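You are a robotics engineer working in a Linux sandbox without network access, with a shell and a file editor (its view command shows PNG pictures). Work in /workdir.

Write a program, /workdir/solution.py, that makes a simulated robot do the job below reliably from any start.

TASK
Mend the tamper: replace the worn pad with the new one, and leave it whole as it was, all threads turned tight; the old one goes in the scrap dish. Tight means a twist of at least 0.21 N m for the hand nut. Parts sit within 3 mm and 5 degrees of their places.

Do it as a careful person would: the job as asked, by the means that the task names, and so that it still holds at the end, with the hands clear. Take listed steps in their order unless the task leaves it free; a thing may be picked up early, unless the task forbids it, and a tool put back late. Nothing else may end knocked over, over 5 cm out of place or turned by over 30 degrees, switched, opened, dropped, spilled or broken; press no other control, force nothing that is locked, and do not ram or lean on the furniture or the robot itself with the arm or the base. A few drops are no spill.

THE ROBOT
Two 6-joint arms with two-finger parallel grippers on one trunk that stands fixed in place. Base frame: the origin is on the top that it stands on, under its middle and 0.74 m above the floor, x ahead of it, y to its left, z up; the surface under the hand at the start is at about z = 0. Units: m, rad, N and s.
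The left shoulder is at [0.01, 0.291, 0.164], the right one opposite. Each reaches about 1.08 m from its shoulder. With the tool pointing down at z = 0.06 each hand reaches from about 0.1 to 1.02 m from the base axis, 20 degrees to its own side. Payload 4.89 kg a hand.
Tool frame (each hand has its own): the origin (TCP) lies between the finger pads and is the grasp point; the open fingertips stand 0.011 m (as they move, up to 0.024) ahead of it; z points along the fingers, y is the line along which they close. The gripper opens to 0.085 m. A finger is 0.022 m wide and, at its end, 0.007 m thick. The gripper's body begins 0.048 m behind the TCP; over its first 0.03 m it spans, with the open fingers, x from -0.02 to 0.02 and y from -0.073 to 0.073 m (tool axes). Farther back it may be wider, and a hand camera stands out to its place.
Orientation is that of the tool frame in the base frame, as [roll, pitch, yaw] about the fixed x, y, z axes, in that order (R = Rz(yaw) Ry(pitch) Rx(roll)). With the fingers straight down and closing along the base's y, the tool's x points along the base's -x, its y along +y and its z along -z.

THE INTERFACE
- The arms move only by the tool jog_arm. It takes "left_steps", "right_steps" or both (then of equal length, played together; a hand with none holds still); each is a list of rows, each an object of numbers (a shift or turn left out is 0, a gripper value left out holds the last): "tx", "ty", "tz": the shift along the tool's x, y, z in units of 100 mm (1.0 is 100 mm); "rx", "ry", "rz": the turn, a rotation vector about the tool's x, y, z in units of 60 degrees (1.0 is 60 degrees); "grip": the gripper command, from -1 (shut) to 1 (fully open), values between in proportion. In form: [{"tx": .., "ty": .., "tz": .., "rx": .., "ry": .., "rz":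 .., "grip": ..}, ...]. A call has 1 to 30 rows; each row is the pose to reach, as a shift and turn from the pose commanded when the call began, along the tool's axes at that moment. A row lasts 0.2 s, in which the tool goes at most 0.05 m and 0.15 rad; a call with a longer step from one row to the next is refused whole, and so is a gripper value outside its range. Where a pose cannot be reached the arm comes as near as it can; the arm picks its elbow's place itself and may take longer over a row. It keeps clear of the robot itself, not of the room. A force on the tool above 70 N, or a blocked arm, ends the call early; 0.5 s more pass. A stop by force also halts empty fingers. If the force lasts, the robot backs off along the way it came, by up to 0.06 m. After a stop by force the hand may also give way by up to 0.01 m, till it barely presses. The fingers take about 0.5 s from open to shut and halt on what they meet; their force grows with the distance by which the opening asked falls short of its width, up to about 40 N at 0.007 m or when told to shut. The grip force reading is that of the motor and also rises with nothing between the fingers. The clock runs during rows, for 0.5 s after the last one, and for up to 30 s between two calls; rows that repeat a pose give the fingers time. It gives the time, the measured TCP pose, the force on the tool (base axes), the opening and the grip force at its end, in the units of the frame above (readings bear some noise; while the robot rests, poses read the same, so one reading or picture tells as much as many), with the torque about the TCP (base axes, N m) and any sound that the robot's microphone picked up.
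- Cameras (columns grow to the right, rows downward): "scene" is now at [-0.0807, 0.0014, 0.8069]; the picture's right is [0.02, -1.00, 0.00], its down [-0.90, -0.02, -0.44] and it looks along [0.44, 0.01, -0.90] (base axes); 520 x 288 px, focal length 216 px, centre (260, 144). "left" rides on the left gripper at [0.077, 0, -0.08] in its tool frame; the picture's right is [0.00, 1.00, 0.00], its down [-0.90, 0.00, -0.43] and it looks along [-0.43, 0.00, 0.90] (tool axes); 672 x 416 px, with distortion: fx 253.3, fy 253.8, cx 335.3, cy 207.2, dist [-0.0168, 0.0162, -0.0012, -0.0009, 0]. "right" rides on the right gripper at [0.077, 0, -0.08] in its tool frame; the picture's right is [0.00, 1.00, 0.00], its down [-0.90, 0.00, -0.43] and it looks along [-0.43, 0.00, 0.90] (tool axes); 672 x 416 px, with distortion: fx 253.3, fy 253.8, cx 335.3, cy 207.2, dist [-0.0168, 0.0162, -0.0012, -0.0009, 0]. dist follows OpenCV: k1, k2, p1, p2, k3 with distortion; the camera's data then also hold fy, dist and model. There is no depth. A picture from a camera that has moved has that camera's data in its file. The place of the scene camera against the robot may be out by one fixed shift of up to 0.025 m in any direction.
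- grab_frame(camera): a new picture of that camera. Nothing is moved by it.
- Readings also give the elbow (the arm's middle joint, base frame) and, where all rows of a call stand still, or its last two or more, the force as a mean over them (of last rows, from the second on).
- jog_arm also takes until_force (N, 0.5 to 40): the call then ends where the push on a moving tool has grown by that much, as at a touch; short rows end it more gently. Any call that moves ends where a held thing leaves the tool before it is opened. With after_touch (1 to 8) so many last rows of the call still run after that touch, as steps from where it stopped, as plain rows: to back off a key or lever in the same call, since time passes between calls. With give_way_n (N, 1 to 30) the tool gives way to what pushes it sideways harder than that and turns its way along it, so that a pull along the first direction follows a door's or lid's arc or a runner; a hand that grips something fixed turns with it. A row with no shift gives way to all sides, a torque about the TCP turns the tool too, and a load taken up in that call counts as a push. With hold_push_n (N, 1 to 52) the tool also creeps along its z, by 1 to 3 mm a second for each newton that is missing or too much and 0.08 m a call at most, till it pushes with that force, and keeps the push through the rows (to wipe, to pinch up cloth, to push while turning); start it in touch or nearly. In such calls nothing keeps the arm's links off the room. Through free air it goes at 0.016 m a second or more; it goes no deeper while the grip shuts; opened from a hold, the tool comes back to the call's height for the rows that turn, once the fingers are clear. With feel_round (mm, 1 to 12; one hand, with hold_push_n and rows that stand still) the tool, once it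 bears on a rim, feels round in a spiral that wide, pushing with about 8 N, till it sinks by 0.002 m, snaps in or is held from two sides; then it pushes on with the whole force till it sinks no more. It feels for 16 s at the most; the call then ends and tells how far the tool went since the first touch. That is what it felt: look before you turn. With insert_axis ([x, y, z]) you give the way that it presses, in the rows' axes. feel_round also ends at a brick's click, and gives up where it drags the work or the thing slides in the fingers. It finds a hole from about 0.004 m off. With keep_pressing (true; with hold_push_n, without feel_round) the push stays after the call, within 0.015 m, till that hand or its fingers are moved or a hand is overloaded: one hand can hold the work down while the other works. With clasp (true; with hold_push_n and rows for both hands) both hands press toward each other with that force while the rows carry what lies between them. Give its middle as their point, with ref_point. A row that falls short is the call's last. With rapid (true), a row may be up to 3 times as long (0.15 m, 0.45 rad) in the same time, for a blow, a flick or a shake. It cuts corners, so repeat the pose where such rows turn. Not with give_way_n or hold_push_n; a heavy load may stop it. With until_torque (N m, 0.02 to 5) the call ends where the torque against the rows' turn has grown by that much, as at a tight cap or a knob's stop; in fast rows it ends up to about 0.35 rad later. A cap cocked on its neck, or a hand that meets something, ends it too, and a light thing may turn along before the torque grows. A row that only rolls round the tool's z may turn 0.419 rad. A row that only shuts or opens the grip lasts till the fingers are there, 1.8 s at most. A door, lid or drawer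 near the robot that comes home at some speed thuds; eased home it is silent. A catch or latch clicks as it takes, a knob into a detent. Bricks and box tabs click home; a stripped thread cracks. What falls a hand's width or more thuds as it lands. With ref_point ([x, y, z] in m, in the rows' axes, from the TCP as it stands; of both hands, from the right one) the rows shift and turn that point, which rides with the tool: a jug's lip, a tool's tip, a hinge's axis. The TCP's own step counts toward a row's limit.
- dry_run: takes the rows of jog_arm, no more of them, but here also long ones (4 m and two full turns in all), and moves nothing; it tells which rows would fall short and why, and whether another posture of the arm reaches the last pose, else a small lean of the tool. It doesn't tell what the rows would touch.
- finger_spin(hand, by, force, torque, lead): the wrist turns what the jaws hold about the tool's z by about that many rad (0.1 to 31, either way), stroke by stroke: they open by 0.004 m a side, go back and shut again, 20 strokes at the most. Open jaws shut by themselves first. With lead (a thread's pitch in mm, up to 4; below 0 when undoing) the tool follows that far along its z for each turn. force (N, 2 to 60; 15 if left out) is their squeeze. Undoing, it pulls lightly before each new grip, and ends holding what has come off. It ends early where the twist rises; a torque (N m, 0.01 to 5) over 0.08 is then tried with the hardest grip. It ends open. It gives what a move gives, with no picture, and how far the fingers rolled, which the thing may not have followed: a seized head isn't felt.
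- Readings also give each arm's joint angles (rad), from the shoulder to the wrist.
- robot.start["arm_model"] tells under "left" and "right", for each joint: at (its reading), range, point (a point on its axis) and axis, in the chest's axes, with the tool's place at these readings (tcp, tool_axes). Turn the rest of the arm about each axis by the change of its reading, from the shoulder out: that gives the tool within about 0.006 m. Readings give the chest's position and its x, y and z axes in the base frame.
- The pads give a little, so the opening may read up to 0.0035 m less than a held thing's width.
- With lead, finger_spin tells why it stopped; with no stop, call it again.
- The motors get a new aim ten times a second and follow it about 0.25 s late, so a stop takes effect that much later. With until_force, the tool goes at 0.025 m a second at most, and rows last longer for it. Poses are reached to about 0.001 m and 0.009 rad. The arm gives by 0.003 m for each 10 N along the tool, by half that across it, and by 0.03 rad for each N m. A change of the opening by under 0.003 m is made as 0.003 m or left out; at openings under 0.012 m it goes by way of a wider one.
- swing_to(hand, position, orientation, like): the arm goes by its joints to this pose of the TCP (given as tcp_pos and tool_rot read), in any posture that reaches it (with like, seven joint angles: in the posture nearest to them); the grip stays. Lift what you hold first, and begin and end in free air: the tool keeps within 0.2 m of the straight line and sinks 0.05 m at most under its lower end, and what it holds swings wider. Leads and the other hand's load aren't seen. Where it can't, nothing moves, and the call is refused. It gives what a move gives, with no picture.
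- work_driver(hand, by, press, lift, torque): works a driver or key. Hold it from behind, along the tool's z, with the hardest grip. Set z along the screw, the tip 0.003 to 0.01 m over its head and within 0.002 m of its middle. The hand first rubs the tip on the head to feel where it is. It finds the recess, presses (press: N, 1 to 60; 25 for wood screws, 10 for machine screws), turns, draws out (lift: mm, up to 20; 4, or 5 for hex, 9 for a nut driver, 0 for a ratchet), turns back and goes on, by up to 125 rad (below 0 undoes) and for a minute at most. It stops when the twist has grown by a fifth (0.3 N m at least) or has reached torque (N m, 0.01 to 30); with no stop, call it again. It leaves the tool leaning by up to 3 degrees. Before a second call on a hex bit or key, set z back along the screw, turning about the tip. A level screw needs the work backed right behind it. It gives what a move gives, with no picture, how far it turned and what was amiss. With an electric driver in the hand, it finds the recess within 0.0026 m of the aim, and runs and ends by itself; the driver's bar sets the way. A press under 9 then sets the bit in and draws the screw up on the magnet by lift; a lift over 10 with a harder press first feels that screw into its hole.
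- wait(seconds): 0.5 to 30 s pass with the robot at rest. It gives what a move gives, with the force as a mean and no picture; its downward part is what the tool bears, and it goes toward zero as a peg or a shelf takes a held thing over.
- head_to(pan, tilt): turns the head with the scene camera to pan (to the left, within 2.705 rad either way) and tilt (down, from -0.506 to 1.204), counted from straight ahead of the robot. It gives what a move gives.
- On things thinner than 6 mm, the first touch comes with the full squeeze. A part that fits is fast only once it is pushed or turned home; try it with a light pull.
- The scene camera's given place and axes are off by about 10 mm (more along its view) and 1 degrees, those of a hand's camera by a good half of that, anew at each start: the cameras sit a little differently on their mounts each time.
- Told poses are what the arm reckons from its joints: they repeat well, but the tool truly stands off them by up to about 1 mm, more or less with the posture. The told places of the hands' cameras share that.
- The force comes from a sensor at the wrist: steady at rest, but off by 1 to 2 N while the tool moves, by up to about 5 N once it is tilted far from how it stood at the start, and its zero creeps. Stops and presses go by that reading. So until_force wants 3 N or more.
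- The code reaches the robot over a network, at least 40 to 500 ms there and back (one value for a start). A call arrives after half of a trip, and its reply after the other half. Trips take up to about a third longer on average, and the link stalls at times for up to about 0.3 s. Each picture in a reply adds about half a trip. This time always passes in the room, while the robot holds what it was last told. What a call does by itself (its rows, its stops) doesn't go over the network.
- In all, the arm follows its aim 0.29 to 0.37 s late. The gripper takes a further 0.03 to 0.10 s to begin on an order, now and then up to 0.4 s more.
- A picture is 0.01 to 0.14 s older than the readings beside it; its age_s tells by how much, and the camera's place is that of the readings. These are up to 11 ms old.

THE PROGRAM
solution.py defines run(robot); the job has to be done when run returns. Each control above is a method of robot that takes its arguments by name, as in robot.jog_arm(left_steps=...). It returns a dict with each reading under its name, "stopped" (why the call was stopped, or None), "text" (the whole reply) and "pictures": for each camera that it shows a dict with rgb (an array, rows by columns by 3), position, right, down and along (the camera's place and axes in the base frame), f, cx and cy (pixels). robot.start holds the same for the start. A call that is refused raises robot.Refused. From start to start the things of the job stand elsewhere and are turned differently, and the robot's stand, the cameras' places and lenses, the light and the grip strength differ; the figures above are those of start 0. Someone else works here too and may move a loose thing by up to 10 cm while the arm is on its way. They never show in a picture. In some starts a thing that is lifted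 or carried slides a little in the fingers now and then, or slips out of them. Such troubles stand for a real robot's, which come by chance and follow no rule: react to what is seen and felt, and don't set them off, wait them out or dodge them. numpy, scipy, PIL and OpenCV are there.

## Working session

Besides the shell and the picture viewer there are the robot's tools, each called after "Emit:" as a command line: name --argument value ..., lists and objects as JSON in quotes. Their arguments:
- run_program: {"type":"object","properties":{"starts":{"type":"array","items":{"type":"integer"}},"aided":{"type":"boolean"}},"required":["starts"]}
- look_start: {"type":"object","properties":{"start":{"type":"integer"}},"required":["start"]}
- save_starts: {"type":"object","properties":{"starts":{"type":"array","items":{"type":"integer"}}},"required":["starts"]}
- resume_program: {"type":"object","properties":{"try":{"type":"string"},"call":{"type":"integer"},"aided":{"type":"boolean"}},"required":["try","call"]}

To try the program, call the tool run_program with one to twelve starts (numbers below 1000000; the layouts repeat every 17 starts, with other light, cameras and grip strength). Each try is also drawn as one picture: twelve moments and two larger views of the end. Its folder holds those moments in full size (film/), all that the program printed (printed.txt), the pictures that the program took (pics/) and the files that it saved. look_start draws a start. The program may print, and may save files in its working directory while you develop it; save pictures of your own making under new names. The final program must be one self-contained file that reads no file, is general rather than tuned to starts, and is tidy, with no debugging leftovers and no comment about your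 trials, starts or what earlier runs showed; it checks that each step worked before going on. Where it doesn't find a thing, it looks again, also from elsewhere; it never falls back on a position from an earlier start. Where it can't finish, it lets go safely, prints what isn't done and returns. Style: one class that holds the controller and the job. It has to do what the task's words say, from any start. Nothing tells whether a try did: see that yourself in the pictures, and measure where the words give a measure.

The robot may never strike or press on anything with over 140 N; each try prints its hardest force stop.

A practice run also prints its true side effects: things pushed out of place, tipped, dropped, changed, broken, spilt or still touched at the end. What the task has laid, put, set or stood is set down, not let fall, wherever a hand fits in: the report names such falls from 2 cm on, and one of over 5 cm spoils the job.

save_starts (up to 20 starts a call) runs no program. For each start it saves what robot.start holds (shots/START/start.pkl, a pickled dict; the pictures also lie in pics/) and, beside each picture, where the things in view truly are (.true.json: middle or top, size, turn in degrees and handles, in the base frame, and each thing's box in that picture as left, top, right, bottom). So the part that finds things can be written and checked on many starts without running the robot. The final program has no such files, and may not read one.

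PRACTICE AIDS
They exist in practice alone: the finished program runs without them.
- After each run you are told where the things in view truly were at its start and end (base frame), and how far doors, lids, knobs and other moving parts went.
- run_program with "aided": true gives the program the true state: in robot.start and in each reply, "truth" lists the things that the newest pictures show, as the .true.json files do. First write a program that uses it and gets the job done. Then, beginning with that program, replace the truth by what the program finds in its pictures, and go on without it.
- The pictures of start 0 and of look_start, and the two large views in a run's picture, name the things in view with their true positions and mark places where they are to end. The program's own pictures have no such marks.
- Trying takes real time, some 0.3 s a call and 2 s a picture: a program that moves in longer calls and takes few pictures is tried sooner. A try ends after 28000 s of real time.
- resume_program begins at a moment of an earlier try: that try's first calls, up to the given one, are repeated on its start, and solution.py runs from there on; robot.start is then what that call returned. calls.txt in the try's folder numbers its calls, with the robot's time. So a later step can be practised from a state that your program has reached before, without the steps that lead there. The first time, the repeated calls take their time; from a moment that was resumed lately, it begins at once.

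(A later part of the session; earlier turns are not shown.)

```bash
cd /workdir; cat dev/mock.py; cat dev/tail.py dev/trace.py dev/build.py dev/vt.py
```

```text
"""offline mock of the robot: kinematic, with a ray-cast picture. python3 dev/mock.py LAYOUT [seed] [trouble]"""
import sys,pickle,time,copy,os,traceback
os.environ['OMP_NUM_THREADS']='1'; os.environ['OPENBLAS_NUM_THREADS']='1'
sys.path.insert(0,'/workdir/dev')
import build
open('/tmp/sol_%d.py'%os.getpid(),'w').write(build.source())
exec(compile(build.source(),'/tmp/sol_%d.py'%os.getpid(),'exec'))
cv2.setNumThreads(1)
LAY=pickle.load(open('/workdir/dev/layouts.pkl','rb'))
TABLE=np.array([125,125,128.])
PAINT={'tamper':[(35,35,40),(40,80,160),(150,150,155)],'hand nut':[(200,40,40)]*2+[(110,110,115)],'spacer':[(200,165,50)]+[(40,30,10)],
 'pad':[(215,212,205),(100,98,92),(170,168,160)],'worn pad':[(120,80,35),(70,45,20),(130,85,35)],'top bar':[(195,195,200),(110,110,114),(40,40,40)],
 'guide bar':[(215,180,50),(60,55,50)],'scrap dish':[(190,45,40)],'leaflet':[(205,198,180)],'robot':[(35,35,40)]}
PAINT['new pad']=PAINT['pad']
class Mock:
    class Refused(Exception): pass
    def __init__(s,k,seed=0,trouble=''):
        s.rng=np.random.default_rng(seed*100+k); s.trouble=trouble
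        s.start=pickle.load(open('/workdir/shots/%d/start.pkl'%k,'rb'))
        s.w=w=Mender(s); g=lambda n:[t for t in LAY[k] if t['name']==n]
        tp=lambda t:frame(*t['centre'][:2],yaw=np.radians(t['yaw']))
        w.put(w.tamper,tp(g('setting plate')[0])); w.leaflet.pose=tp(g('tamper leaflet')[0])
        w.new_pad.pose=tp([t for t in g('pad') if t['centre'][2]<.04][0])
        w.dish.pose=tp(g('scrap dish')[0]) if g('scrap dish') else frame(.3,-.25)
        w.pads[2].name='worn pad'; w.new_pad.home=w.pads[2].home
        for n in w.nuts: n.turns=0.
        s.tool={h:w.tool(h) for h in SIDE}; s.gap={h:.085 for h in SIDE}; s.held={h:None for h in SIDE}; s.grasp={}; s.force=0.
        s.mount={h:frame(*s.rng.normal(0,.005,3),*s.rng.normal(0,.007,3)) for h in SIDE}
        s.t=0.; s.calls=0; s.pics=0; s.notes=[]; s.rays={}; s.frames=[]
    def note(s,*a):
        m=' '.join(map(str,a))
        if not s.notes or s.notes[-1]!=m: s.notes.append(m); print('   [mock %.0f]'%s.t,m,flush=True)
    def reply(s,stopped=None):
        r=dict(stopped=stopped,text='',time_s=s.t,pictures={})
        for h in SIDE:
            r[h+'_tcp_pos']=list(np.round(s.tool[h][:3,3],4)); r[h+'_tool_rot']=list(np.round(Rotation.from_matrix(s.tool[h][:3,:3]).as_euler('xyz'),3))
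            r[h+'_finger_gap']=s.gap[h]; r[h+'_wrist_force']=[0,0,s.force]; r[h+'_ft_torque']=[0,0,0]; r[h+'_finger_force']=0
        return r
    def reachable(s,h,a,b):
        A=s.w.arm(h,np.array([a,b])); wrist=b[:3,3]-.242*b[:3,2]
        return abs(A.roll[1])<3.054 and abs(A.roll[1]-A.roll[0])<PI and norm((wrist-s.w.shoulder[h])[:2])>.19
    def poses(s,h,rows):
        if not 1<=len(rows)<=30: raise s.Refused('1 to 30 rows')
        out=[]
        for r in rows:
            d=np.eye(4); d[:3,3]=[r.get(k,0)/10 for k in('tx','ty','tz')]; d[:3,:3]=Rotation.from_rotvec([r.get(k,0)*PI/3 for k in('rx','ry','rz')]).as_matrix()
            p=s.tool[h]@d; e=np.round(Rotation.from_matrix(p[:3,:3]).as_euler('xyz')*360/PI)*PI/360
            out.append(frame(*np.round(p[:3,3],3),*e))
        return out
    def dry_run(s,left_steps=None,right_steps=None):
        h='left' if left_steps else 'right'; P=[s.tool[h]]+s.poses(h,left_steps or right_steps); s.t+=.3
        return dict(text='every row is in reach' if all(s.reachable(h,a,b) for a,b in zip(P,P[1:])) else 'row would fall short')
    def support(s,p):
        """lowest z of the part's origin where it is now"""
        w=s.w; loc=inv(w.tamper.pose)@p.pose
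        if p.pose[2,2]<.95: return min(p.rests,key=lambda r:abs(r[2,2]-p.pose[2,2]))[2,3] if p.round else 0,None
        homes=[q.home for q in w.parts if q.home is not None and q.name.split()[-1]==p.name.split()[-1] and (q is p or q.on_tamper is None)]
        for hm in homes:
            ends=np.array([[0,0,0.]]) if p.round else np.array([[-.135,0,0],[.135,0,0]])
            off=min(norm((carry(loc,ends*sg)-carry(hm,ends))[:,:2],axis=1).max() for sg in(1,-1))
            if off<.0022: return hm[2,3]+(.008 if 'nut' in p.name else 0),hm
            if off<.012: return (.022 if 'pad' in p.name else STUD_TOP),None
        d=inv(w.dish.pose)@p.pose
        if abs(d[0,3])<.06 and abs(d[1,3])<.045: return .004,None
        return 0.,None
    def release(s,h,slip=False):
        p=s.held[h]; s.held[h]=None
        if getattr(p,'turns',9)<6.5: return
        z,hm=s.support(p); fall=p.pose[2,3]-z
        if fall>.02: s.note('FALL' if not slip else 'slip',p.name,round(fall,3))
        if hm is not None: p.on_tamper=raised(hm,z-hm[2,3]); s.w.put(s.w.tamper,s.w.tamper.pose); return
        if slip:
            rest=p.rests[s.rng.integers(len(p.rests))] if s.rng.random()<.4 else p.rests[0]
            for _ in range(200):
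                p.pose=frame(*(s.tool[h][:2,3]+s.rng.normal(0,.01+_*.001,2)),yaw=heading_of(p.pose)+s.rng.normal(0,.1))@rest
                b=load_balls(p)
                if (distance(carry(p.pose,b[:,:3]),[t for t in s.w.known() if t is not p])-b[:,3]).min()>.002: break
            s.note('lands',np.round(p.pose[:3,3],3),round(p.pose[2,2],2)); return
        if z>.01: s.note('LEFT ON TOP',p.name)
        rest=min(p.rests,key=lambda r:abs(r[2,2]-p.pose[2,2])); hd=heading_of(p.pose) if abs(rest[2,2])>.95 else np.arctan2(p.pose[1,2],p.pose[0,2])
        p.pose=frame(*p.pose[:2,3],z if rest[2,2]>.95 else 0,yaw=hd)@rest
    def grip(s,h,gap):
        p=s.held[h]
        if p is not None:
            if gap>p.width: s.release(h); s.gap[h]=gap
            return
        for p in s.w.parts:
            loc=inv(s.tool[h])@p.pose; c=carry(loc,p.pinch*UP[None])[0]
            if not p.round: c[0]=0 if abs(c[0])<.14 else 1
            if gap<p.width<s.gap[h]+.001 and abs(c[0])<.011 and abs(c[1])<(s.gap[h]-p.width)/2+.002 and -.012<c[2]<.026:
                s.gap[h]=p.width; s.held[h]=p
                if getattr(p,'turns',9)>=6.5: loc=frame(y=-c[1])@loc; p.on_tamper=None
                s.grasp[h]=loc; s.z0=s.tool[h][2,3]-p.pose[2,3]; return
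        s.gap[h]=gap
    def jog_arm(s,left_steps=None,right_steps=None,until_force=None,until_torque=None,hold_push_n=None,feel_round=None,insert_axis=None,**kw):
        h='left' if left_steps else 'right'; rows=left_steps or right_steps; P=s.poses(h,rows); s.calls+=1; s.t+=.8; w=s.w
        prev=np.zeros(6)
        for a,b,r in zip([s.tool[h]]+P,P,rows):
            d=inv(a)@b; rv=Rotation.from_matrix(d[:3,:3]).as_rotvec()
            if norm(d[:3,3])>.0505 or norm(rv)>(.43 if norm(rv[:2])<.02 else .152): raise s.Refused('step too long %.3f %.3f'%(norm(d[:3,3]),norm(rv)))
        if feel_round and s.held[h] is not None:
            p=s.held[h]; s.t+=5; keep=p.pose
            for dx,dy in sorted(product(range(-4,5),repeat=2),key=norm):
                p.pose=frame(dx/1000,dy/1000)@keep
                if s.support(p)[1] is not None: s.tool[h]=frame(dx/1000,dy/1000,-.003)@s.tool[h]; s.note('felt',dx,dy); break
            p.pose=s.tool[h]@s.grasp[h]; return s.reply('felt')
        for b,r in zip(P,rows):
            a=s.tool[h]; s.t+=.2
            if not s.reachable(h,a,b): s.note('FELL SHORT'); break
            if 'grip' in r: s.grip(h,(r['grip']+1)*.0425); s.t+=.5
            p=s.held[h]; s.tool[h]=b; s.force=0.
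            if p is not None:
                turn=heading_of(inv(a)@b)
                if 'nut' in p.name and p.turns>=6.5 and turn>.01:
                    z,hm=s.support(p)
                    if hm is not None and p.pose[2,3]<z+.0015: p.turns=6.499; p.home=hm; s.z0=a[2,3]-z
                if getattr(p,'turns',9)<6.5:
                    p.turns=max(p.turns-turn/2/PI,-.08); p.on_tamper=raised(p.home,max(p.turns,0)*.00125); w.put(w.tamper,w.tamper.pose)
                    s.force=-2750*(b[2,3]-s.z0-p.pose[2,3])
                    if abs(s.force)>25: s.note('NUT FORCE',round(s.force))
                    if p.turns>=6.5: p.on_tamper=None; s.grasp[h]=inv(b)@p.pose
                    if until_force and abs(s.force)>until_force: return s.reply('force')
                    if until_torque and turn>0 and (.04-p.turns)*5>until_torque: return s.reply('torque')
                    continue
                p.pose=b@s.grasp[h]; z,hm=s.support(p)
                if p.pose[2,3]<z-.0012 and a[2,3]>b[2,3]:
                    s.tool[h]=raised(b,z-.001-p.pose[2,3]); p.pose=s.tool[h]@s.grasp[h]; s.force=5.
                    if not until_force: s.note('PRESSED',p.name)
                    return s.reply('force')
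                if p.pose[2,3]>z+.01 and not np.allclose(a,b):
                    if 's' in s.trouble and s.rng.random()<.004: s.release(h,True); s.gap[h]=0.; p=None
                    elif 'l' in s.trouble and s.rng.random()<.004:
                        s.grasp[h]=frame(z=PINCH)@frame(s.rng.normal(0,.003),0,abs(s.rng.normal(0,.003)),pitch=s.rng.normal(0,.06))@frame(z=-PINCH)@s.grasp[h]; s.note('slide',p.name)
            elif 'm' in s.trouble and s.rng.random()<.01 and b[2,3]>.18:
                q=min([q for q in w.parts+[w.dish] if q.on_tamper is None and q.name!='worn pad'],key=lambda q:norm(q.pose[:2,3]-b[:2,3])); keep=q.pose
                if q is not w.dish or w.pads[2].on_tamper is not None:
                  for _ in range(50):
                    an=s.rng.random()*7; q.pose=frame(*(s.rng.uniform(.03,.1)*np.array([np.cos(an),np.sin(an)])))@keep@frame(yaw=s.rng.normal(0,.2)*(keep[2,2]>.95)); bl=load_balls(q)
                    if (distance(carry(q.pose,bl[:,:3]),[t for t in w.known() if t is not q])-bl[:,3]).min()>.01: s.note('moved',q.name,np.round(q.pose[:2,3]-keep[:2,3],3)); break
                  else: q.pose=keep
            B=gripper_balls(s.gap[h]); C=carry(b,B[:,:3]); R=B[:,3]; A=w.arm(h,b[None])
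            for t in w.known():
                if t is p: continue
                d=(distance(C,[t])-R).min()
                if t is not w.body: d=min(d,(distance(A.centres[0],[t])-A.radii).min())
                if p is not None and (t.on_tamper is None and t not in(w.tamper,w.dish) or norm((inv(w.tamper.pose)@p.pose)[1,3])>.004 and t is not w.dish):
                    L=load_balls(p); d=min(d,(distance(carry(p.pose,L[:,:3]),[t])-L[:,3]).min())
                if d<-.003:
                    s.note('HIT',t.name)
                    if until_force: return s.reply('force')
        return s.reply()
    def grab_frame(s,camera):
        h=camera; pic=dict(s.start['pictures'][h]); told=s.tool[h]@inv(s.w.camera_to_tool[h]); s.t+=.4; s.pics+=1
        pic.update(position=told[:3,3],right=told[:3,0],down=told[:3,1],along=told[:3,2])
        cam=told@s.mount[h]; H,W=pic['rgb'].shape[:2]; K=np.array([[pic['f'],0,pic['cx']],[0,pic['fy'],pic['cy']],[0,0,1]]); S=2
        if h not in s.rays:
            u=(np.stack(np.meshgrid(np.arange(W*S),np.arange(H*S)),-1)+.5)/S-.5
            s.rays[h]=np.dstack([cv2.undistortPoints(u.reshape(-1,1,2),K,np.array(pic['dist'],float)).reshape(H*S,W*S,2),np.ones((H*S,W*S))]).astype(np.float32)
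        D=s.rays[h]@cam[:3,:3].T.astype(np.float32); o=cam[:3,3]
        with np.errstate(all='ignore'):
            zb=np.where(D[...,2]<-1e-3,-o[2]/D[...,2],9).astype(np.float32); im=np.empty(D.shape,np.float32); im[:]=TABLE
            im[(o[1]+zb*D[...,1]<-.55)|(o[0]+zb*D[...,0]>.85)]=(170,120,60)
            view=Record(told=told,mount=s.mount[h],dist=pic['dist'],focal=(pic['f'],pic['fy']),centre=(pic['cx'],pic['cy']))
            g=s.gap[h]; tip=.024-.013*(g/.085)**2.2
            F=Record(name='robot',pose=s.tool[h],solids=[box(.021,.007,tip-.04,tip,at=frame(y=sd*(g/2+.0035))) for sd in(-1,1)]+[box(.022,.02,tip-.08,tip-.036,at=frame(y=sd*(g/2+.016))) for sd in(-1,1)])
            for t in s.w.known()+[F]:
                for i,so in enumerate(t.solids):
                    col=PAINT[t.name][min(i,len(PAINT[t.name])-1)]; T=t.pose@so.pose; px=project(view,carry(T,so.corners))*S
                    if np.isnan(px).all(): continue
                    x0,y0,x1,y1=(0,0,W*S,H*S) if np.isnan(px).any() else (*(px.min(0)-8).clip(0,9999).astype(int),*(px.max(0)+8).clip(0,9999).astype(int))
                    d=D[y0:y1,x0:x1]@T[:3,:3].astype(np.float32)
                    if d.size==0: continue
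                    q=(T[:3,:3].T@(o-T[:3,3])).astype(np.float32); hf=(so.half+[0,0,1e-4 if so.half[2]==0 else 3e-5 if so.half[2]<1e-4 else 0]).astype(np.float32)
                    t1,t2=(-hf-q)/d,(hf-q)/d; lo,hi=np.minimum(t1,t2),np.maximum(t1,t2)
                    if so.round:
                        a=d[...,0]**2+d[...,1]**2; b=d[...,0]*q[0]+d[...,1]*q[1]; r=np.sqrt(b*b-a*(q[0]**2+q[1]**2-hf[0]**2))
                        n,f=np.maximum((-b-r)/a,lo[...,2]),np.minimum((-b+r)/a,hi[...,2])
                    else: n,f=np.maximum(np.maximum(lo[...,0],lo[...,1]),lo[...,2]),np.minimum(np.minimum(hi[...,0],hi[...,1]),hi[...,2])
                    m=(n<=f)&(n>0)&(n<zb[y0:y1,x0:x1]); zb[y0:y1,x0:x1][m]=n[m]; im[y0:y1,x0:x1][m]=col
        im=cv2.GaussianBlur(cv2.resize(im,(W,H),interpolation=cv2.INTER_AREA),(3,3),.6)
        pic['rgb']=(im+s.rng.normal(0,1.5,im.shape)).clip(0,255).astype(np.uint8); s.frames=s.frames[-5:]+[pic['rgb']]
        r=s.reply(); r['pictures']={h:pic}; return r
    def verdict(s):
        w=s.w; bad=[p.name for p in w.parts if p.name!='worn pad' and p.on_tamper is None]+['loose nut' for n in w.nuts if n.turns>0]
        if norm((inv(w.dish.pose)@w.pads[2].pose)[:2,3])>.06: bad.append('worn not in dish')
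        return bad+[n for n in s.notes if n[:2].isupper()]
if __name__=='__main__':
    exec(open('/workdir/dev/trace.py').read())
    for k in sys.argv[1].split(','):
        t0=time.time(); m=Mock(int(k),int(sys.argv[2]) if len(sys.argv)>2 else 0,sys.argv[3] if len(sys.argv)>3 else '')
        log=open('/tmp/mock_%s.log'%k,'w'); M=traced(m,log)
        try: M.mend()
        except Exception: traceback.print_exc(limit=-4)
        print('LAYOUT',k,m.verdict() or 'OK','sim %.0f s, %d calls, %d pics, real %.0f s'%(m.t,m.calls,m.pics,time.time()-t0),'setbacks',M.setbacks,flush=True)
        from PIL import Image
        Image.fromarray(np.vstack([np.hstack(m.frames[:2]),np.hstack(m.frames[2:4]),np.hstack(m.frames[4:6])])[::-1,::-1]).save('/workdir/v/mock.png')
import pickle, traceback


class Tap:
    """Practice only: passes calls on to the robot and keeps a record."""
    def __init__(self, robot):
        self.robot, self.start, self.Refused = robot, robot.start, robot.Refused
        self.n = 0; self.raw = open('raw.txt', 'w'); self.truth = None; self.picture = None
    def __getattr__(self, name):
        def call(**kw):
            self.n += 1
            try:
                r = getattr(self.robot, name)(**kw)
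            except self.Refused as e:
                print(self.n, name, 'REFUSED', e, file=self.raw, flush=True); raise
            h = 'left' if 'left_steps' in kw or kw.get('camera') == 'left' else 'right'
            rows = kw.get(h + '_steps', [{}])
            opts = {k: v for k, v in kw.items() if 'steps' not in k}
            text = r.get('text', '')
            extra = text[:400] if 'fall short' in text or 'feel_round' in kw or any(w in text for w in ('thud', 'crack', 'click', 'ound')) else ''
            print(self.n, r.get('time_s'), name, h, len(rows), {k: round(v, 3) for k, v in rows[-1].items() if abs(v) > 5e-4}, opts or '',
                  *[r.get(f'{h}_{k}', '') for k in ('tcp_pos', 'tool_rot', 'wrist_force', 'ft_torque', 'finger_gap', 'finger_force')],
                  r.get('stopped') or '', extra.replace('\n', ' | '), file=self.raw, flush=True)
            if name == 'grab_frame': self.truth, self.picture = r.get('truth'), r['pictures'][kw['camera']]
            return r
        return call


def run(robot):
    tap = Tap(robot); log = open('log.txt', 'w'); store = open('views.pkl', 'wb')
    m = traced(tap, log); look, bring = m.look, m.bring; count = [0]
    def state(): return {k: v for k, v in vars(m).items() if k not in ('robot', 'look', 'bring', 'view', 'bare', 'reading')}
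    def look_():
        v = look()
        pickle.dump(dict(n=tap.n, picture=tap.picture, truth=tap.truth, state=state(), reading={k: x for k, x in m.reading.items() if k != 'pictures'}), store); store.flush()
        off = []
        for t in tap.truth or []:
            own = [p for p in m.known() if p.name.split()[-1] == t['name'].split()[-1].replace('plate', 'tamper') and 'centre' in t]
            if not own: continue
            def mid(p):
                c = np.vstack([carry(s.pose, s.corners) for s in p.solids]); return carry(p.pose, (c.min(0) + c.max(0))[None] / 2)[0]
            p = min(own, key=lambda p: norm(mid(p) - t['centre'])); d = (np.array(t['centre']) - mid(p)) * 1000
            if p is m.held or norm(d) > 3 or t['tilt'] > 1:
                off.append('%s%s d(%.1f %.1f %.1f) y%.1f t%s' % ('*' * (p is m.held), p.name, *d, 0 if p.round else (t['yaw'] - np.degrees(heading_of(p.pose)) + 90) % 180 - 90, t['tilt']))
        m.say('LOOK', count[0], 'call', tap.n, '; '.join(off)); count[0] += 1
        return v
    def bring_(*a):
        m.say('CALL', tap.n)
        pickle.dump(dict(state(), bare=m.bare), open('state_%d.pkl' % tap.n, 'wb'))
        return bring(*a)
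    m.look, m.bring = look_, bring_
    try:
        m.mend()
    except Exception:
        traceback.print_exc(file=log); log.flush(); print('CRASH', traceback.format_exc()[-200:])
    print('t=%.0f' % m.reading['time_s'], len(m.setbacks), 'setbacks')
def traced(robot, log):
    """A Mender that writes its steps to a log."""
    def short(a):
        if isinstance(a, Record): return getattr(a, 'name', 'view')
        if isinstance(a, np.ndarray) and a.shape == (4, 4):
            return '<%.4f %.4f %.4f h%.1f t%.1f>' % (*a[:3, 3], np.degrees(heading_of(a)), np.degrees(np.arccos(min(abs(a[2, 2]), 1))))
        if isinstance(a, (float, np.floating)): return '%.4g' % a
        if isinstance(a, (list, tuple)): return '[%d]' % len(a) if len(a) > 2 else '[%s]' % ' '.join(map(short, a))
        return str(a)[:24]
    class Traced(Mender):
        depth = 0
        setbacks = []
        def say(self, *a): print('%6.1f' % self.reading['time_s'], ' ' * self.depth + ' '.join(map(str, a)), file=log, flush=True)
    def wrap(name):
        inner = getattr(Mender, name)
        brief = name in ('refine', 'recognise', 'in_reach', 'holds_fast', 'has_slid', 'roll', 'rise', 'set_gap', 'settle', 'move', 'agreement')
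        def method(self, *a, **kw):
            head = '%s(%s)' % (name, ', '.join([*map(short, a), *('%s=%s' % (k, short(v)) for k, v in kw.items())]))
            quiet = getattr(self, 'quiet', False)
            if not brief and not quiet: self.say(head)
            self.depth += 1; self.quiet = quiet or brief
            try:
                out = inner(self, *a, **kw)
            except Exception as e:
                if not hasattr(e, 'seen'):
                    e.seen = True; self.say('!!', head, repr(e)); self.setbacks.append('%.0f %s' % (self.reading['time_s'], str(e)[:70]))
                raise
            finally:
                self.depth -= 1; self.quiet = quiet
            if quiet: return out
            if name in ('refine', 'recognise', 'find'): self.say(head, '->', short(out), short(a[0].pose))
            elif name in ('roll', 'rise', 'set_gap', 'settle', 'move', 'approach', 'holds_fast'):
                self.say(head if brief else '..', '->', short(out), self.hand, short(self.tool()) if self.hand else '', *(('F', self.read('wrist_force'), 'T', self.read('ft_torque')[2], 'g', self.read('finger_gap')) if self.hand else ()))
            elif brief: self.say(head, '->', short(out), short(self.grasp) if name == 'has_slid' else '')
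            return out
        setattr(Traced, name, method)
    for name in ('survey calibrate find refine recognise approach in_reach park bring pick reach_for lift carry_to lay_down put_on press_home unscrew screw_on '
                 'holds_fast has_slid roll rise set_gap settle move recover withdraw worn_pad inspect').split():
        if hasattr(Mender, name): wrap(name)
    Traced.setbacks = []
    return Traced(robot)
import sys
parts=['a_head','b0_init','b_vision','c_plan','d_move','e_job']
def source(): return ''.join(open(f'/workdir/src/{p}.py').read() for p in parts)
if __name__=='__main__':
    s=source()
    for extra in sys.argv[1:]: s+='\n\n'+open(f'/workdir/dev/{extra}.py').read()
    compile(s,'solution.py','exec'); open('/workdir/solution.py','w').write(s); print(len(source().split('\n')),'lines')
"""offline vision test bench on real pictures, with the full source"""
import sys,pickle,time,numpy as np,cv2
sys.path.insert(0,'/workdir/dev')
from PIL import Image
import build
exec(compile(build.source(),'solution.py','exec'))
class Stub:
    class Refused(Exception): pass
    def __init__(self,k): self.start=pickle.load(open('/workdir/shots/%d/start.pkl'%(k%17),'rb'))
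    def grab_frame(self,camera): return dict(pictures={camera:self.s})
class V(Mender):
    def __init__(self,k=0): super().__init__(Stub(k))
    def view(self,s):
        self.robot.s=s; self.hand=s['cam']; self.reading=s['read']
        return self.look()
def truthpose(t,z=None): return frame(t['centre'][0],t['centre'][1],t['foot_top_z'][0] if z is None else z,yaw=np.radians(t['yaw']))
def draw(v,V_,things,balls=False,k=2):
    im=np.ascontiguousarray(cv2.resize((v.rgb*115).clip(0,255).astype(np.uint8),None,fx=k,fy=k,interpolation=cv2.INTER_CUBIC))
    t=V_.trace([x for x in things if x.pose is not None],v,0); p=project(v,t[:,:3]); ok=norm(p-t[:,3:5],axis=1)<1.1
    for q,o in zip(p,ok): cv2.circle(im,tuple(np.rint(((q+.5)*k-.5)*16).astype(int)),12,(0,255,0) if o else (255,0,255),-1,cv2.LINE_AA,4)
    if balls:
        B=gripper_balls(v.gap)
        for b in B[B[:,0]<.04]:
            c=carry(v.tool,b[None,:3])[0]; d=c-camera_of(v)[:3,3]; e1=np.cross(d,[.3,.5,.8]); e1/=norm(e1); e2=np.cross(d,e1); e2/=norm(e2)
            r=b[3]/np.sqrt(max(1-(b[3]/norm(d))**2,.05)); a=np.linspace(0,2*PI,40)[:,None]
            q=project(v,c+r*(np.cos(a)*e1+np.sin(a)*e2)); q=q[np.isfinite(q).all(1)].clip(-3000,3000)
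            if len(q): cv2.polylines(im,[np.rint(q*k).astype(np.int32)],False,(0,255,255),1)
    return im[::-1,::-1]
def sheet(ims,cols,out='/workdir/v/m.png',scale=1):
    h,w=max(i.shape[0] for i in ims),max(i.shape[1] for i in ims); W=np.zeros((h*((len(ims)+cols-1)//cols),w*cols,3),np.uint8)
    for n,i in enumerate(ims): W[n//cols*h:n//cols*h+i.shape[0],n%cols*w:n%cols*w+i.shape[1]]=i
    if scale!=1: W=cv2.resize(W,None,fx=scale,fy=scale,interpolation=cv2.INTER_AREA)
    Image.fromarray(W).save(out)
```

```bash
cd /workdir; ls runs | tail -20; for d in runs/011_start*; do echo "== $d"; grep '!!' $d/log.txt | cut -c1-200 | head -8; done
```

```text
009_start5
009_start6
009_start7
009_start8
009_start9
010_start12
010_start3
010_start7
011_start17
011_start18
011_start20
011_start22
011_start23
011_start24
011_start25
011_start26
011_start27
011_start29
011_start30
011_start32
== runs/011_start17
 942.5   !! pick(hand nut, tamper) RuntimeError('the fingers did not close on the hand nut')
== runs/011_start18
 126.9    !! lift(hand nut) RuntimeError('the hand nut sticks')
 131.5      !! approach(<generator object Mender) RuntimeError('stopped in row 6 (right hand): the force on the tool passed its limit at 86 N (the readings are from after the stop); the commanded pose
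 134.0    !! rise(0.0372, 0.01, until_force=30) RuntimeError('the hand nut slipped out of the fingers')
 170.0     !! find(hand nut, [view]) RuntimeError('the hand nut is nowhere to be seen')
 208.4     !! find(hand nut, [view]) RuntimeError('the hand nut is nowhere to be seen')
 246.5     !! find(hand nut, [view]) RuntimeError('the hand nut is nowhere to be seen')
 246.5  !! bring(hand nut, None) RuntimeError(RuntimeError('the hand nut is nowhere to be seen'))
== runs/011_start20
 597.7    !! carry_to(tamper) RuntimeError('the new pad slid in the fingers')
 611.3    !! lay_down() RuntimeError('the new pad met something on its way down')
 625.3    !! lay_down() RuntimeError('the new pad met something on its way down')
 637.6    !! lay_down() RuntimeError('the new pad met something on its way down')
 656.6    !! lay_down() RuntimeError('the new pad met something on its way down')
 670.7    !! lay_down() RuntimeError('the new pad met something on its way down')
 670.7  !! bring(new pad, tamper) RuntimeError(RuntimeError('the new pad met something on its way down'))
 683.8    !! lay_down() RuntimeError('the new pad met something on its way down')
== runs/011_start22
 289.1    !! lift(hand nut) RuntimeError('the hand nut sticks')
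 293.7      !! approach(<generator object Mender) RuntimeError('stopped in row 6 (right hand): the force on the tool passed its limit at 70 N (the readings are from after the stop); the commanded pose
 298.3      !! approach(<generator object Mender) RuntimeError('stopped in row 4 (right hand): the force on the tool passed its limit at 88 N (the readings are from after the stop); the commanded pose
 302.9      !! approach(<generator object Mender) RuntimeError('stopped in row 4 (right hand): the force on the tool passed its limit at 81 N (the readings are from after the stop); the commanded pose
 307.5      !! approach(<generator object Mender) RuntimeError('stopped in row 4 (right hand): the force on the tool passed its limit at 76 N (the readings are from after the stop); the commanded pose
 312.2      !! approach(<generator object Mender) RuntimeError('stopped in row 4 (right hand): the force on the tool passed its limit at 74 N (the readings are from after the stop); the commanded pose
 312.2  !! bring(hand nut, None) RuntimeError(RuntimeError('stopped in row 4 (right hand): the force on the tool passed its limit at 74 N (the readings are from after the stop); the commanded pose is 
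 316.9      !! approach(<generator object Mender) RuntimeError('stopped in row 4 (right hand): the force on the tool passed its limit at 77 N (the readings are from after the stop); the commanded pose
== runs/011_start23
 518.4    !! carry_to(tamper) RuntimeError('the new pad slid in the fingers')
 546.4    !! carry_to(tamper) RuntimeError('the new pad slid in the fingers')
 554.5    !! lay_down() RuntimeError('the new pad met something on its way down')
 561.0     !! carry_to(None) RuntimeError('no way to set the new pad down')
 565.0     !! carry_to(None) RuntimeError('no way to set the new pad down')
 566.4     !! carry_to(None) RuntimeError('no way to set the new pad down')
 566.4  !! bring(new pad, tamper) RuntimeError(RuntimeError('no way to set the new pad down'))
 567.7     !! carry_to(None) RuntimeError('no way to set the new pad down')
== runs/011_start24
 537.3    !! carry_to(tamper) RuntimeError('the new pad slid in the fingers')
 547.2     !! carry_to(None) RuntimeError('no way to set the new pad down')
 552.3     !! carry_to(None) RuntimeError('no way to set the new pad down')
 553.8     !! carry_to(None) RuntimeError('no way to set the new pad down')
 555.3     !! carry_to(None) RuntimeError('no way to set the new pad down')
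 556.8     !! carry_to(None) RuntimeError('no way to set the new pad down')
 556.8  !! bring(new pad, tamper) RuntimeError(RuntimeError('no way to set the new pad down'))
 558.3     !! carry_to(None) RuntimeError('no way to set the new pad down')
== runs/011_start25
 120.5   !! calibrate(view) RuntimeError('the right camera could not be calibrated')
== runs/011_start26
 197.2    !! lift(hand nut) RuntimeError('the hand nut sticks')
 202.1      !! approach(<generator object Mender) RuntimeError('stopped in row 7 (right hand): the force on the tool passed its limit at 108 N (the readings are from after the stop); the commanded pos
 206.4      !! approach(<generator object Mender) RuntimeError('stopped in row 4 (right hand): the force on the tool passed its limit at 70 N (the readings are from after the stop); the commanded pose
 211.1      !! approach(<generator object Mender) RuntimeError('stopped in row 4 (right hand): the force on the tool passed its limit at 72 N (the readings are from after the stop); the commanded pose
 215.3      !! approach(<generator object Mender) RuntimeError('the arm fell short of its aim')
 219.6      !! approach(<generator object Mender) RuntimeError('stopped in row 3 (right hand): the force on the tool passed its limit at 70 N (the readings are from after the stop); the commanded pose
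 219.6  !! bring(hand nut, None) RuntimeError(RuntimeError('stopped in row 3 (right hand): the force on the tool passed its limit at 70 N (the readings are from after the stop); the commanded pose is 
 224.2      !! approach(<generator object Mender) RuntimeError('the arm fell short of its aim')
== runs/011_start27
 568.9    !! carry_to(tamper) RuntimeError('the new pad slid in the fingers')
 573.8     !! carry_to(None) RuntimeError('no way to set the new pad down')
 578.5     !! carry_to(None) RuntimeError('no way to set the new pad down')
 580.1     !! carry_to(None) RuntimeError('no way to set the new pad down')
 581.7     !! carry_to(None) RuntimeError('no way to set the new pad down')
 583.4     !! carry_to(None) RuntimeError('no way to set the new pad down')
 583.4  !! bring(new pad, tamper) RuntimeError(RuntimeError('no way to set the new pad down'))
 585.1     !! carry_to(None) RuntimeError('no way to set the new pad down')
== runs/011_start29
 516.3    !! carry_to(tamper) RuntimeError('the new pad slid in the fingers')
 554.0    !! carry_to(tamper) RuntimeError('the new pad slid in the fingers')
 559.7     !! carry_to(None) RuntimeError('no way to set the new pad down')
 563.6     !! carry_to(None) RuntimeError('no way to set the new pad down')
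 565.0     !! carry_to(None) RuntimeError('no way to set the new pad down')
 566.4     !! carry_to(None) RuntimeError('no way to set the new pad down')
 566.4  !! bring(new pad, tamper) RuntimeError(RuntimeError('no way to set the new pad down'))
 567.9     !! carry_to(None) RuntimeError('no way to set the new pad down')
== runs/011_start30
 438.9     !! approach(<generator object Mender) RuntimeError('the spacer slipped out of the fingers')
 485.5     !! find(spacer, [view]) RuntimeError('the spacer is nowhere to be seen')
 531.8     !! find(spacer, [view]) RuntimeError('the spacer is nowhere to be seen')
 578.1     !! find(spacer, [view]) RuntimeError('the spacer is nowhere to be seen')
 624.7     !! find(spacer, [view]) RuntimeError('the spacer is nowhere to be seen')
 671.2     !! find(spacer, [view]) RuntimeError('the spacer is nowhere to be seen')
 671.2  !! bring(spacer, None) RuntimeError(RuntimeError('the spacer is nowhere to be seen'))
== runs/011_start32
 561.9    !! carry_to(tamper) RuntimeError('the new pad slid in the fingers')
 571.3     !! move(<0.1361 0.1410 0.0388 h-158.7 t46.6>) RuntimeError('the arm fell short of its aim')
 579.4     !! carry_to(None) RuntimeError('no way to set the new pad down')
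 584.9     !! carry_to(None) RuntimeError('no way to set the new pad down')
 586.5     !! carry_to(None) RuntimeError('no way to set the new pad down')
 588.1     !! carry_to(None) RuntimeError('no way to set the new pad down')
 588.1  !! bring(new pad, tamper) RuntimeError(RuntimeError('no way to set the new pad down'))
 589.8     !! carry_to(None) RuntimeError('no way to set the new pad down')
```

```bash
cd /workdir; ls runs/011_start17; cut -c1-220 runs/011_start17/log.txt | sed -n 60,200p
```

```text
calls.txt
film
film.png
log.txt
pics
printed.txt
raw.txt
solution.py
state_141.pkl
state_210.pkl
state_227.pkl
state_244.pkl
state_261.pkl
state_282.pkl
state_302.pkl
state_324.pkl
state_346.pkl
state_370.pkl
state_392.pkl
state_414.pkl
state_470.pkl
state_68.pkl
views.pkl
  57.6   LOOK 10 call 36 pad d(-171.7 205.2 -14.5) y0.0 t0
  57.6   approach([[3]])
  57.6   .. -> None left <0.2977 0.0799 0.1899 h59.8 t0.2> F [0.3, 0.3, 0.1] T 0.0 g 0.0853
  57.6   refine(tamper, [11], calibrate=True) -> 0.8075 <0.2682 0.0279 0.0000 h-119.8 t0.0>
  57.6  find(leaflet, [11])
  57.6   recognise(leaflet, view) -> True <0.5626 0.1446 0.0000 h-104.4 t0.0>
  57.6  find(leaflet, [11]) -> None <0.5626 0.1446 0.0000 h-104.4 t0.0>
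  57.6  approach([[3]])
  57.6   park()
  64.6   in_reach([12]) -> True 
  68.7  .. -> [] right <0.4194 -0.1990 0.3806 h-179.8 t25.8> F [0.8, -0.1, -0.9] T 0.01 g 0.0853
  68.7  LOOK 11 call 40 pad d(-171.8 205.2 -14.5) y0.0 t0
  68.7  calibrate(view)
  68.7   approach([[3]])
  68.7    in_reach([10]) -> True 
  73.0   .. -> [] right <0.2669 0.0279 0.3008 h-119.5 t0.3> F [-0.1, -0.1, -0.5] T 0.0 g 0.0853
  73.0   LOOK 12 call 43 pad d(-171.8 205.2 -14.5) y0.0 t0
  73.0   refine(tamper, [view view], 0.025, calibrate=True) -> 0.9673 <0.2690 0.0250 0.0000 h-120.1 t0.0>
  73.0   approach([[3]])
  73.0    in_reach([13]) -> True 
  77.9   .. -> [] right <0.2680 0.0277 0.2992 h-30.0 t0.2> F [-0.4, -0.3, 0.9] T 0.0 g 0.0853
  77.9   LOOK 13 call 46 tamper d(-2.0 3.0 0.0) y0.1 t0; pad d(-2.1 3.3 0.5) y0.0 t0; pad d(-2.0 2.8 0.5) y0.0 t0; pad d(-173.1 208.3 -14.5) y0.0 t0; guide bar d(-2.0 3.0 0.0) y0.1 t0; top bar d(-2.0 3.0 0.0) y0.1 t0; ha
  77.9   refine(tamper, [3], 0.01667, calibrate=True) -> 0.9062 <0.2681 0.0260 0.0000 h-120.0 t0.0>
  77.9   approach([[3]])
  77.9    in_reach([26]) -> False 
  77.9   .. -> None right <0.2680 0.0277 0.2992 h-30.0 t0.2> F [-0.4, -0.3, 0.9] T 0.0 g 0.0853
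  77.9   approach([[3]])
  77.9   .. -> None right <0.2680 0.0277 0.2992 h-30.0 t0.2> F [-0.4, -0.3, 0.9] T 0.0 g 0.0853
  77.9   approach([[3]])
  77.9    in_reach([4]) -> True 
  81.6   .. -> [] right <0.2380 -0.0262 0.1903 h-30.0 t0.2> F [0.1, 0.2, 0.3] T 0.01 g 0.0853
  81.6   LOOK 14 call 50 pad d(-172.1 207.2 -14.5) y0.0 t0
  81.6   refine(tamper, [4], 0.0125, calibrate=True) -> 0.8538 <0.2680 0.0260 0.0000 h-120.1 t0.0>
  81.6   approach([[3]])
  81.6    in_reach([13]) -> True 
  86.7   .. -> [] right <0.2380 -0.0257 0.1903 h-120.0 t0.2> F [0.0, -0.1, 0.6] T -0.01 g 0.0853
  86.7   LOOK 15 call 53 pad d(-172.1 207.3 -14.5) y0.0 t0
  86.7   refine(tamper, [5], 0.01, calibrate=True) -> 0.8689 <0.2682 0.0260 0.0000 h-120.0 t0.0>
  86.7   approach([[3]])
  86.7    in_reach([13]) -> True 
  91.9   .. -> [] right <0.2380 -0.0258 0.1900 h150.0 t0.1> F [-0.5, 0.0, 0.3] T 0.0 g 0.0853
  91.9   LOOK 16 call 56 pad d(-172.2 207.3 -14.5) y0.0 t0
  91.9   refine(tamper, [6], 0.008333, calibrate=True) -> 0.882 <0.2684 0.0261 0.0000 h-120.1 t0.0>
  91.9   approach([[3]])
  91.9    in_reach([13]) -> True 
  97.2   .. -> [] right <0.2380 -0.0259 0.1903 h59.9 t0.1> F [0.2, 0.1, -0.1] T 0.0 g 0.0853
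  97.2   LOOK 17 call 59 pad d(-172.6 207.2 -14.5) y0.0 t0; hand nut d(-2.2 2.1 -0.5) y0.0 t0
  97.2   approach([[3]])
  97.2   .. -> None right <0.2380 -0.0259 0.1903 h59.9 t0.1> F [0.2, 0.1, -0.1] T 0.0 g 0.0853
  97.2   approach([[3]])
  97.2    in_reach([13]) -> True 
 102.1   .. -> [] right <0.2994 0.0781 0.1908 h149.8 t0.3> F [0.3, -0.4, 0.0] T 0.0 g 0.0853
 102.1   LOOK 18 call 62 pad d(-172.6 207.2 -14.5) y0.0 t0; spacer d(-2.2 2.1 0.0) y0.0 t0; hand nut d(-2.2 2.1 -0.5) y0.0 t0
 102.1   approach([[3]])
 102.1    in_reach([13]) -> True 
 107.0   .. -> [] right <0.2981 0.0782 0.1895 h-120.1 t0.4> F [-0.7, -0.2, -0.2] T -0.01 g 0.0853
 107.0   LOOK 19 call 65 pad d(-172.6 207.2 -14.5) y0.0 t0; hand nut d(-2.2 2.1 -0.5) y0.0 t0
 107.0   approach([[3]])
 107.0    in_reach([13]) -> True 
 111.9   .. -> [] right <0.2986 0.0782 0.1907 h-30.2 t0.2> F [0.0, 0.2, 0.2] T -0.02 g 0.0853
 111.9   LOOK 20 call 68 pad d(-172.6 207.2 -14.5) y0.0 t0; spacer d(-2.2 2.1 0.0) y0.0 t0; hand nut d(-2.2 2.1 -0.5) y0.0 t0
 111.9   refine(tamper, [10], calibrate=True) -> 0.8725 <0.2683 0.0263 0.0000 h-119.9 t0.0>
 111.9  refine(leaflet, [21], 0.01) -> 0.4288 <0.5656 0.1449 0.0000 h-104.5 t0.0>
 111.9  find(scrap dish, [view view])
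 111.9   recognise(scrap dish, view) -> True <0.2599 -0.2659 0.0000 h-112.6 t0.0>
 111.9  find(scrap dish, [view view]) -> None <0.2599 -0.2659 0.0000 h-112.6 t0.0>
 111.9  find(new pad, [view view])
 111.9   recognise(new pad, view) -> True <0.1393 0.3058 0.0000 h0.0 t0.0>
 111.9  find(new pad, [view view]) -> None <0.1393 0.3058 0.0000 h0.0 t0.0>
 111.9 CALL 68
 111.9 bring(hand nut, None)
 111.9  unscrew(hand nut)
 111.9   reach_for(hand nut, <function Mender.unscrew)
 111.9    approach(<generator object Mender)
 111.9     in_reach([53]) -> False 
 111.9     in_reach([51]) -> False 
 111.9     park()
 122.1     in_reach([44]) -> False 
 122.1     park()
 124.0     in_reach([31]) -> False 
 124.0     in_reach([31]) -> False 
 124.0     park()
 126.3     in_reach([36]) -> True 
 132.3    .. -> [14] left <0.3356 0.1429 0.2408 h35.0 t0.0> F [1.3, 0.3, 0.8] T 0.02 g 0.0853
 133.8    set_gap(0.048) -> None left <0.3356 0.1430 0.2409 h35.1 t0.0> F [1.1, 0.7, 0.8] T 0.02 g 0.0484
 133.8    LOOK 21 call 81 leaflet d(-3.7 2.1 0.5) y0.5 t0
 133.8    refine(tamper, [view]) -> 0.5546 <0.2681 0.0282 0.0000 h-119.7 t0.0>
 136.1    move(<0.3351 0.1454 0.1620 h35.3 t0.0>) -> False left <0.3348 0.1455 0.1614 h35.6 t0.1> F [0.5, 0.9, 0.4] T 0.03 g 0.0484
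 136.1    LOOK 22 call 83 leaflet d(-3.7 2.1 0.5) y0.5 t0
 136.1    refine(tamper, [view view], 0.002) -> 0.6173 <0.2678 0.0282 0.0000 h-119.9 t0.0>
 141.1    settle(<0.3352 0.1452 0.1620 h35.1 t0.0>) -> None left <0.3348 0.1453 0.1623 h35.1 t0.1> F [0.3, 0.3, 0.3] T 0.01 g 0.0484
 143.7    rise(-0.0343, 0.01, until_force=8) -> False left <0.3348 0.1455 0.1286 h35.1 t0.1> F [0.3, 0.5, 1.1] T 0.03 g 0.0484
 145.7   set_gap(0) -> None left <0.3349 0.1452 0.1288 h35.2 t0.1> F [1.8, -1.7, 1.2] T 0.08 g 0.0296
 149.5   roll(-4.94, -0.0009828, 0.41) -> False left <0.3348 0.1448 0.1295 h-42.1 t0.1> F [0.4, 0.6, 0.6] T -0.01 g 0.0296
 152.4   holds_fast() -> True left <0.3348 0.1448 0.1295 h-42.1 t0.1> F [-0.1, 1.1, 0.0] T 0.04 g 0.0296
 153.8   set_gap(0.04) -> None left <0.3348 0.1448 0.1295 h-42.1 t0.1> F [-0.1, 0.8, 0.5] T 0.02 g 0.0403
 157.6   roll(4.935, 0.001) -> False left <0.3348 0.1444 0.1286 h35.2 t0.2> F [0.1, 0.8, 0.2] T 0.01 g 0.0403
 159.0   set_gap(0) -> None left <0.3346 0.1446 0.1287 h35.3 t0.2> F [-0.8, 2.2, 1.2] T 0.01 g 0.0296
 162.8   roll(-4.94, -0.0009828, 0.41) -> False left <0.3347 0.1450 0.1297 h-41.8 t0.2> F [0.1, 0.3, 0.1] T 0.03 g 0.0296
 165.7   holds_fast() -> True left <0.3347 0.1450 0.1297 h-41.8 t0.2> F [-0.4, 0.7, -0.6] T 0.04 g 0.0296
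 167.3   set_gap(0.04) -> None left <0.3347 0.1450 0.1297 h-41.8 t0.2> F [0.2, 0.3, -0.1] T 0.02 g 0.04
 171.1   roll(4.943, -0) -> False left <0.3346 0.1449 0.1293 h35.0 t0.2> F [0.3, 0.4, 0.7] T 0.01 g 0.0403
 172.5   set_gap(0) -> None left <0.3346 0.1450 0.1295 h35.1 t0.3> F [0.0, 0.6, 1.0] T 0.01 g 0.0296
 176.3   roll(-4.94, -0.0009828, 0.41) -> False left <0.3345 0.1453 0.1306 h-41.9 t0.3> F [0.3, 0.7, 0.5] T 0.02 g 0.0296
 179.2   holds_fast() -> True left <0.3345 0.1453 0.1306 h-41.9 t0.3> F [0.1, 1.1, -0.1] T 0.04 g 0.0296
 180.6   set_gap(0.04) -> None left <0.3345 0.1453 0.1305 h-41.9 t0.3> F [0.2, 1.2, 0.2] T 0.01 g 0.04
 184.4   roll(4.942, -0) -> False left <0.3345 0.1452 0.1302 h35.0 t0.2> F [-0.1, 0.3, 0.4] T 0.01 g 0.04
 185.8   set_gap(0) -> None left <0.3346 0.1451 0.1304 h35.1 t0.1> F [0.5, -0.1, 1.2] T 0.0 g 0.0296
 189.7   roll(-4.94, -0.0009828, 0.41) -> False left <0.3344 0.1451 0.1312 h-41.9 t0.1> F [-0.4, 0.4, 0.4] T -0.01 g 0.0296
 192.5   holds_fast() -> True left <0.3344 0.1451 0.1312 h-41.9 t0.1> F [-0.5, 0.7, 0.0] T 0.01 g 0.0296
 193.9   set_gap(0.04) -> None left <0.3344 0.1451 0.1312 h-41.9 t0.1> F [-0.1, 0.5, -0.1] T 0.0 g 0.0403
 197.8   roll(4.941, -0.001) -> False left <0.3342 0.1450 0.1326 h35.0 t0.1> F [-0.2, 0.5, 0.2] T 0.01 g 0.0403
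 199.4   set_gap(0) -> None left <0.3342 0.1450 0.1327 h35.0 t0.1> F [-0.3, 0.5, 0.5] T -0.02 g 0.0293
 203.2   roll(-4.94, -0.0009828, 0.41) -> False left <0.3345 0.1449 0.1335 h-42.1 t0.2> F [0.3, 1.0, 0.5] T 0.02 g 0.0293
 206.1   holds_fast() -> True left <0.3345 0.1449 0.1335 h-42.1 t0.2> F [0.1, 1.1, -0.1] T 0.03 g 0.0293
 207.5   set_gap(0.04) -> None left <0.3345 0.1449 0.1335 h-42.1 t0.2> F [0.5, 0.7, 0.4] T 0.02 g 0.04
 211.4   roll(4.936, 0.001) -> False left <0.3345 0.1450 0.1326 h35.1 t0.3> F [0.1, 0.5, 0.8] T 0.01 g 0.04
 212.8   set_gap(0) -> None left <0.3345 0.1450 0.1328 h35.2 t0.1> F [0.4, 0.8, 1.1] T 0.0 g 0.0299
 216.6   roll(-4.94, -0.0009828, 0.41) -> False left <0.3344 0.1452 0.1339 h-41.9 t0.2> F [0.0, 0.3, 0.8] T 0.02 g 0.0299
 219.4   holds_fast() -> True left <0.3344 0.1452 0.1339 h-41.9 t0.2> F [-0.3, 0.6, 0.3] T 0.03 g 0.0299
 220.9   set_gap(0.04) -> None left <0.3344 0.1451 0.1338 h-41.9 t0.2> F [0.1, 0.7, 0.3] T 0.01 g 0.0403
 224.7   roll(4.936, -0) -> False left <0.3342 0.1450 0.1334 h35.3 t0.1> F [0.2, 0.2, 0.4] T 0.01 g 0.0403
 226.1   set_gap(0) -> None left <0.3343 0.1450 0.1336 h35.3 t0.1> F [0.0, -0.1, 1.0] T -0.02 g 0.0293
 229.9   roll(-4.94, -0.0009828, 0.41) -> False left <0.3344 0.1451 0.1346 h-41.5 t0.1> F [-0.5, 0.3, 0.1] T -0.02 g 0.0293
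 232.9   holds_fast() -> True left <0.3344 0.1451 0.1345 h-41.6 t0.1> F [-0.6, 0.3, 0.3] T -0.03 g 0.0293
 234.3   set_gap(0.04) -> None left <0.3344 0.1451 0.1345 h-41.6 t0.1> F [-0.4, 0.5, 0.1] T 0.01 g 0.04
 238.1   roll(4.945, -0) -> False left <0.3344 0.1449 0.1342 h35.0 t0.3> F [0.1, 0.6, 0.0] T 0.01 g 0.04
 239.5   set_gap(0) -> None left <0.3345 0.1449 0.1344 h35.1 t0.2> F [0.3, 1.0, 0.8] T 0.02 g 0.0296
 243.3   roll(-4.94, -0.0009828, 0.41) -> False left <0.3346 0.1449 0.1350 h-41.8 t0.2> F [0.3, 0.7, 0.4] T 0.0 g 0.0296
 246.2   holds_fast() -> False left <0.3346 0.1451 0.1356 h-41.9 t0.2> F [0.0, 0.9, 0.3] T 0.0 g 0.0296
 246.2   lift(hand nut)
 248.5    rise(0.0264, 0.01, until_force=25) -> False left <0.3344 0.1450 0.1620 h-41.9 t0.2> F [0.8, 0.6, -0.1] T 0.0 g 0.0296
 248.5  lay_down(None)
 248.5   carry_to(None)
 248.5    approach(<generator object Mender)
 248.5     in_reach([10]) -> True 
 251.6    .. -> [3] left <0.4034 0.2167 0.0871 h-41.9 t0.2> F [1.0, 0.4, 1.0] T 0.03 g 0.0296
 251.6    LOOK 23 call 137 *hand nut d(-1.1 -1.0 1.8) y0.0 t0; leaflet d(-3.7 2.1 0.5) y0.5 t0
 251.6    has_slid(view) -> False <0.0001 0.0000 0.0266 h155.0 t0.0>
 253.9   move(<0.4039 0.2161 0.0466 h-41.9 t0.0>) -> False left <0.4033 0.2154 0.0468 h-41.9 t0.2> F [0.8, 0.3, 0.6] T 0.01 g 0.0296
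 256.9   rise(-0.0232, 0.003, until_force=6) -> True left <0.4036 0.2154 0.0253 h-41.9 t0.2> F [0.3, 0.6, 1.5] T 0.02 g 0.0296
```

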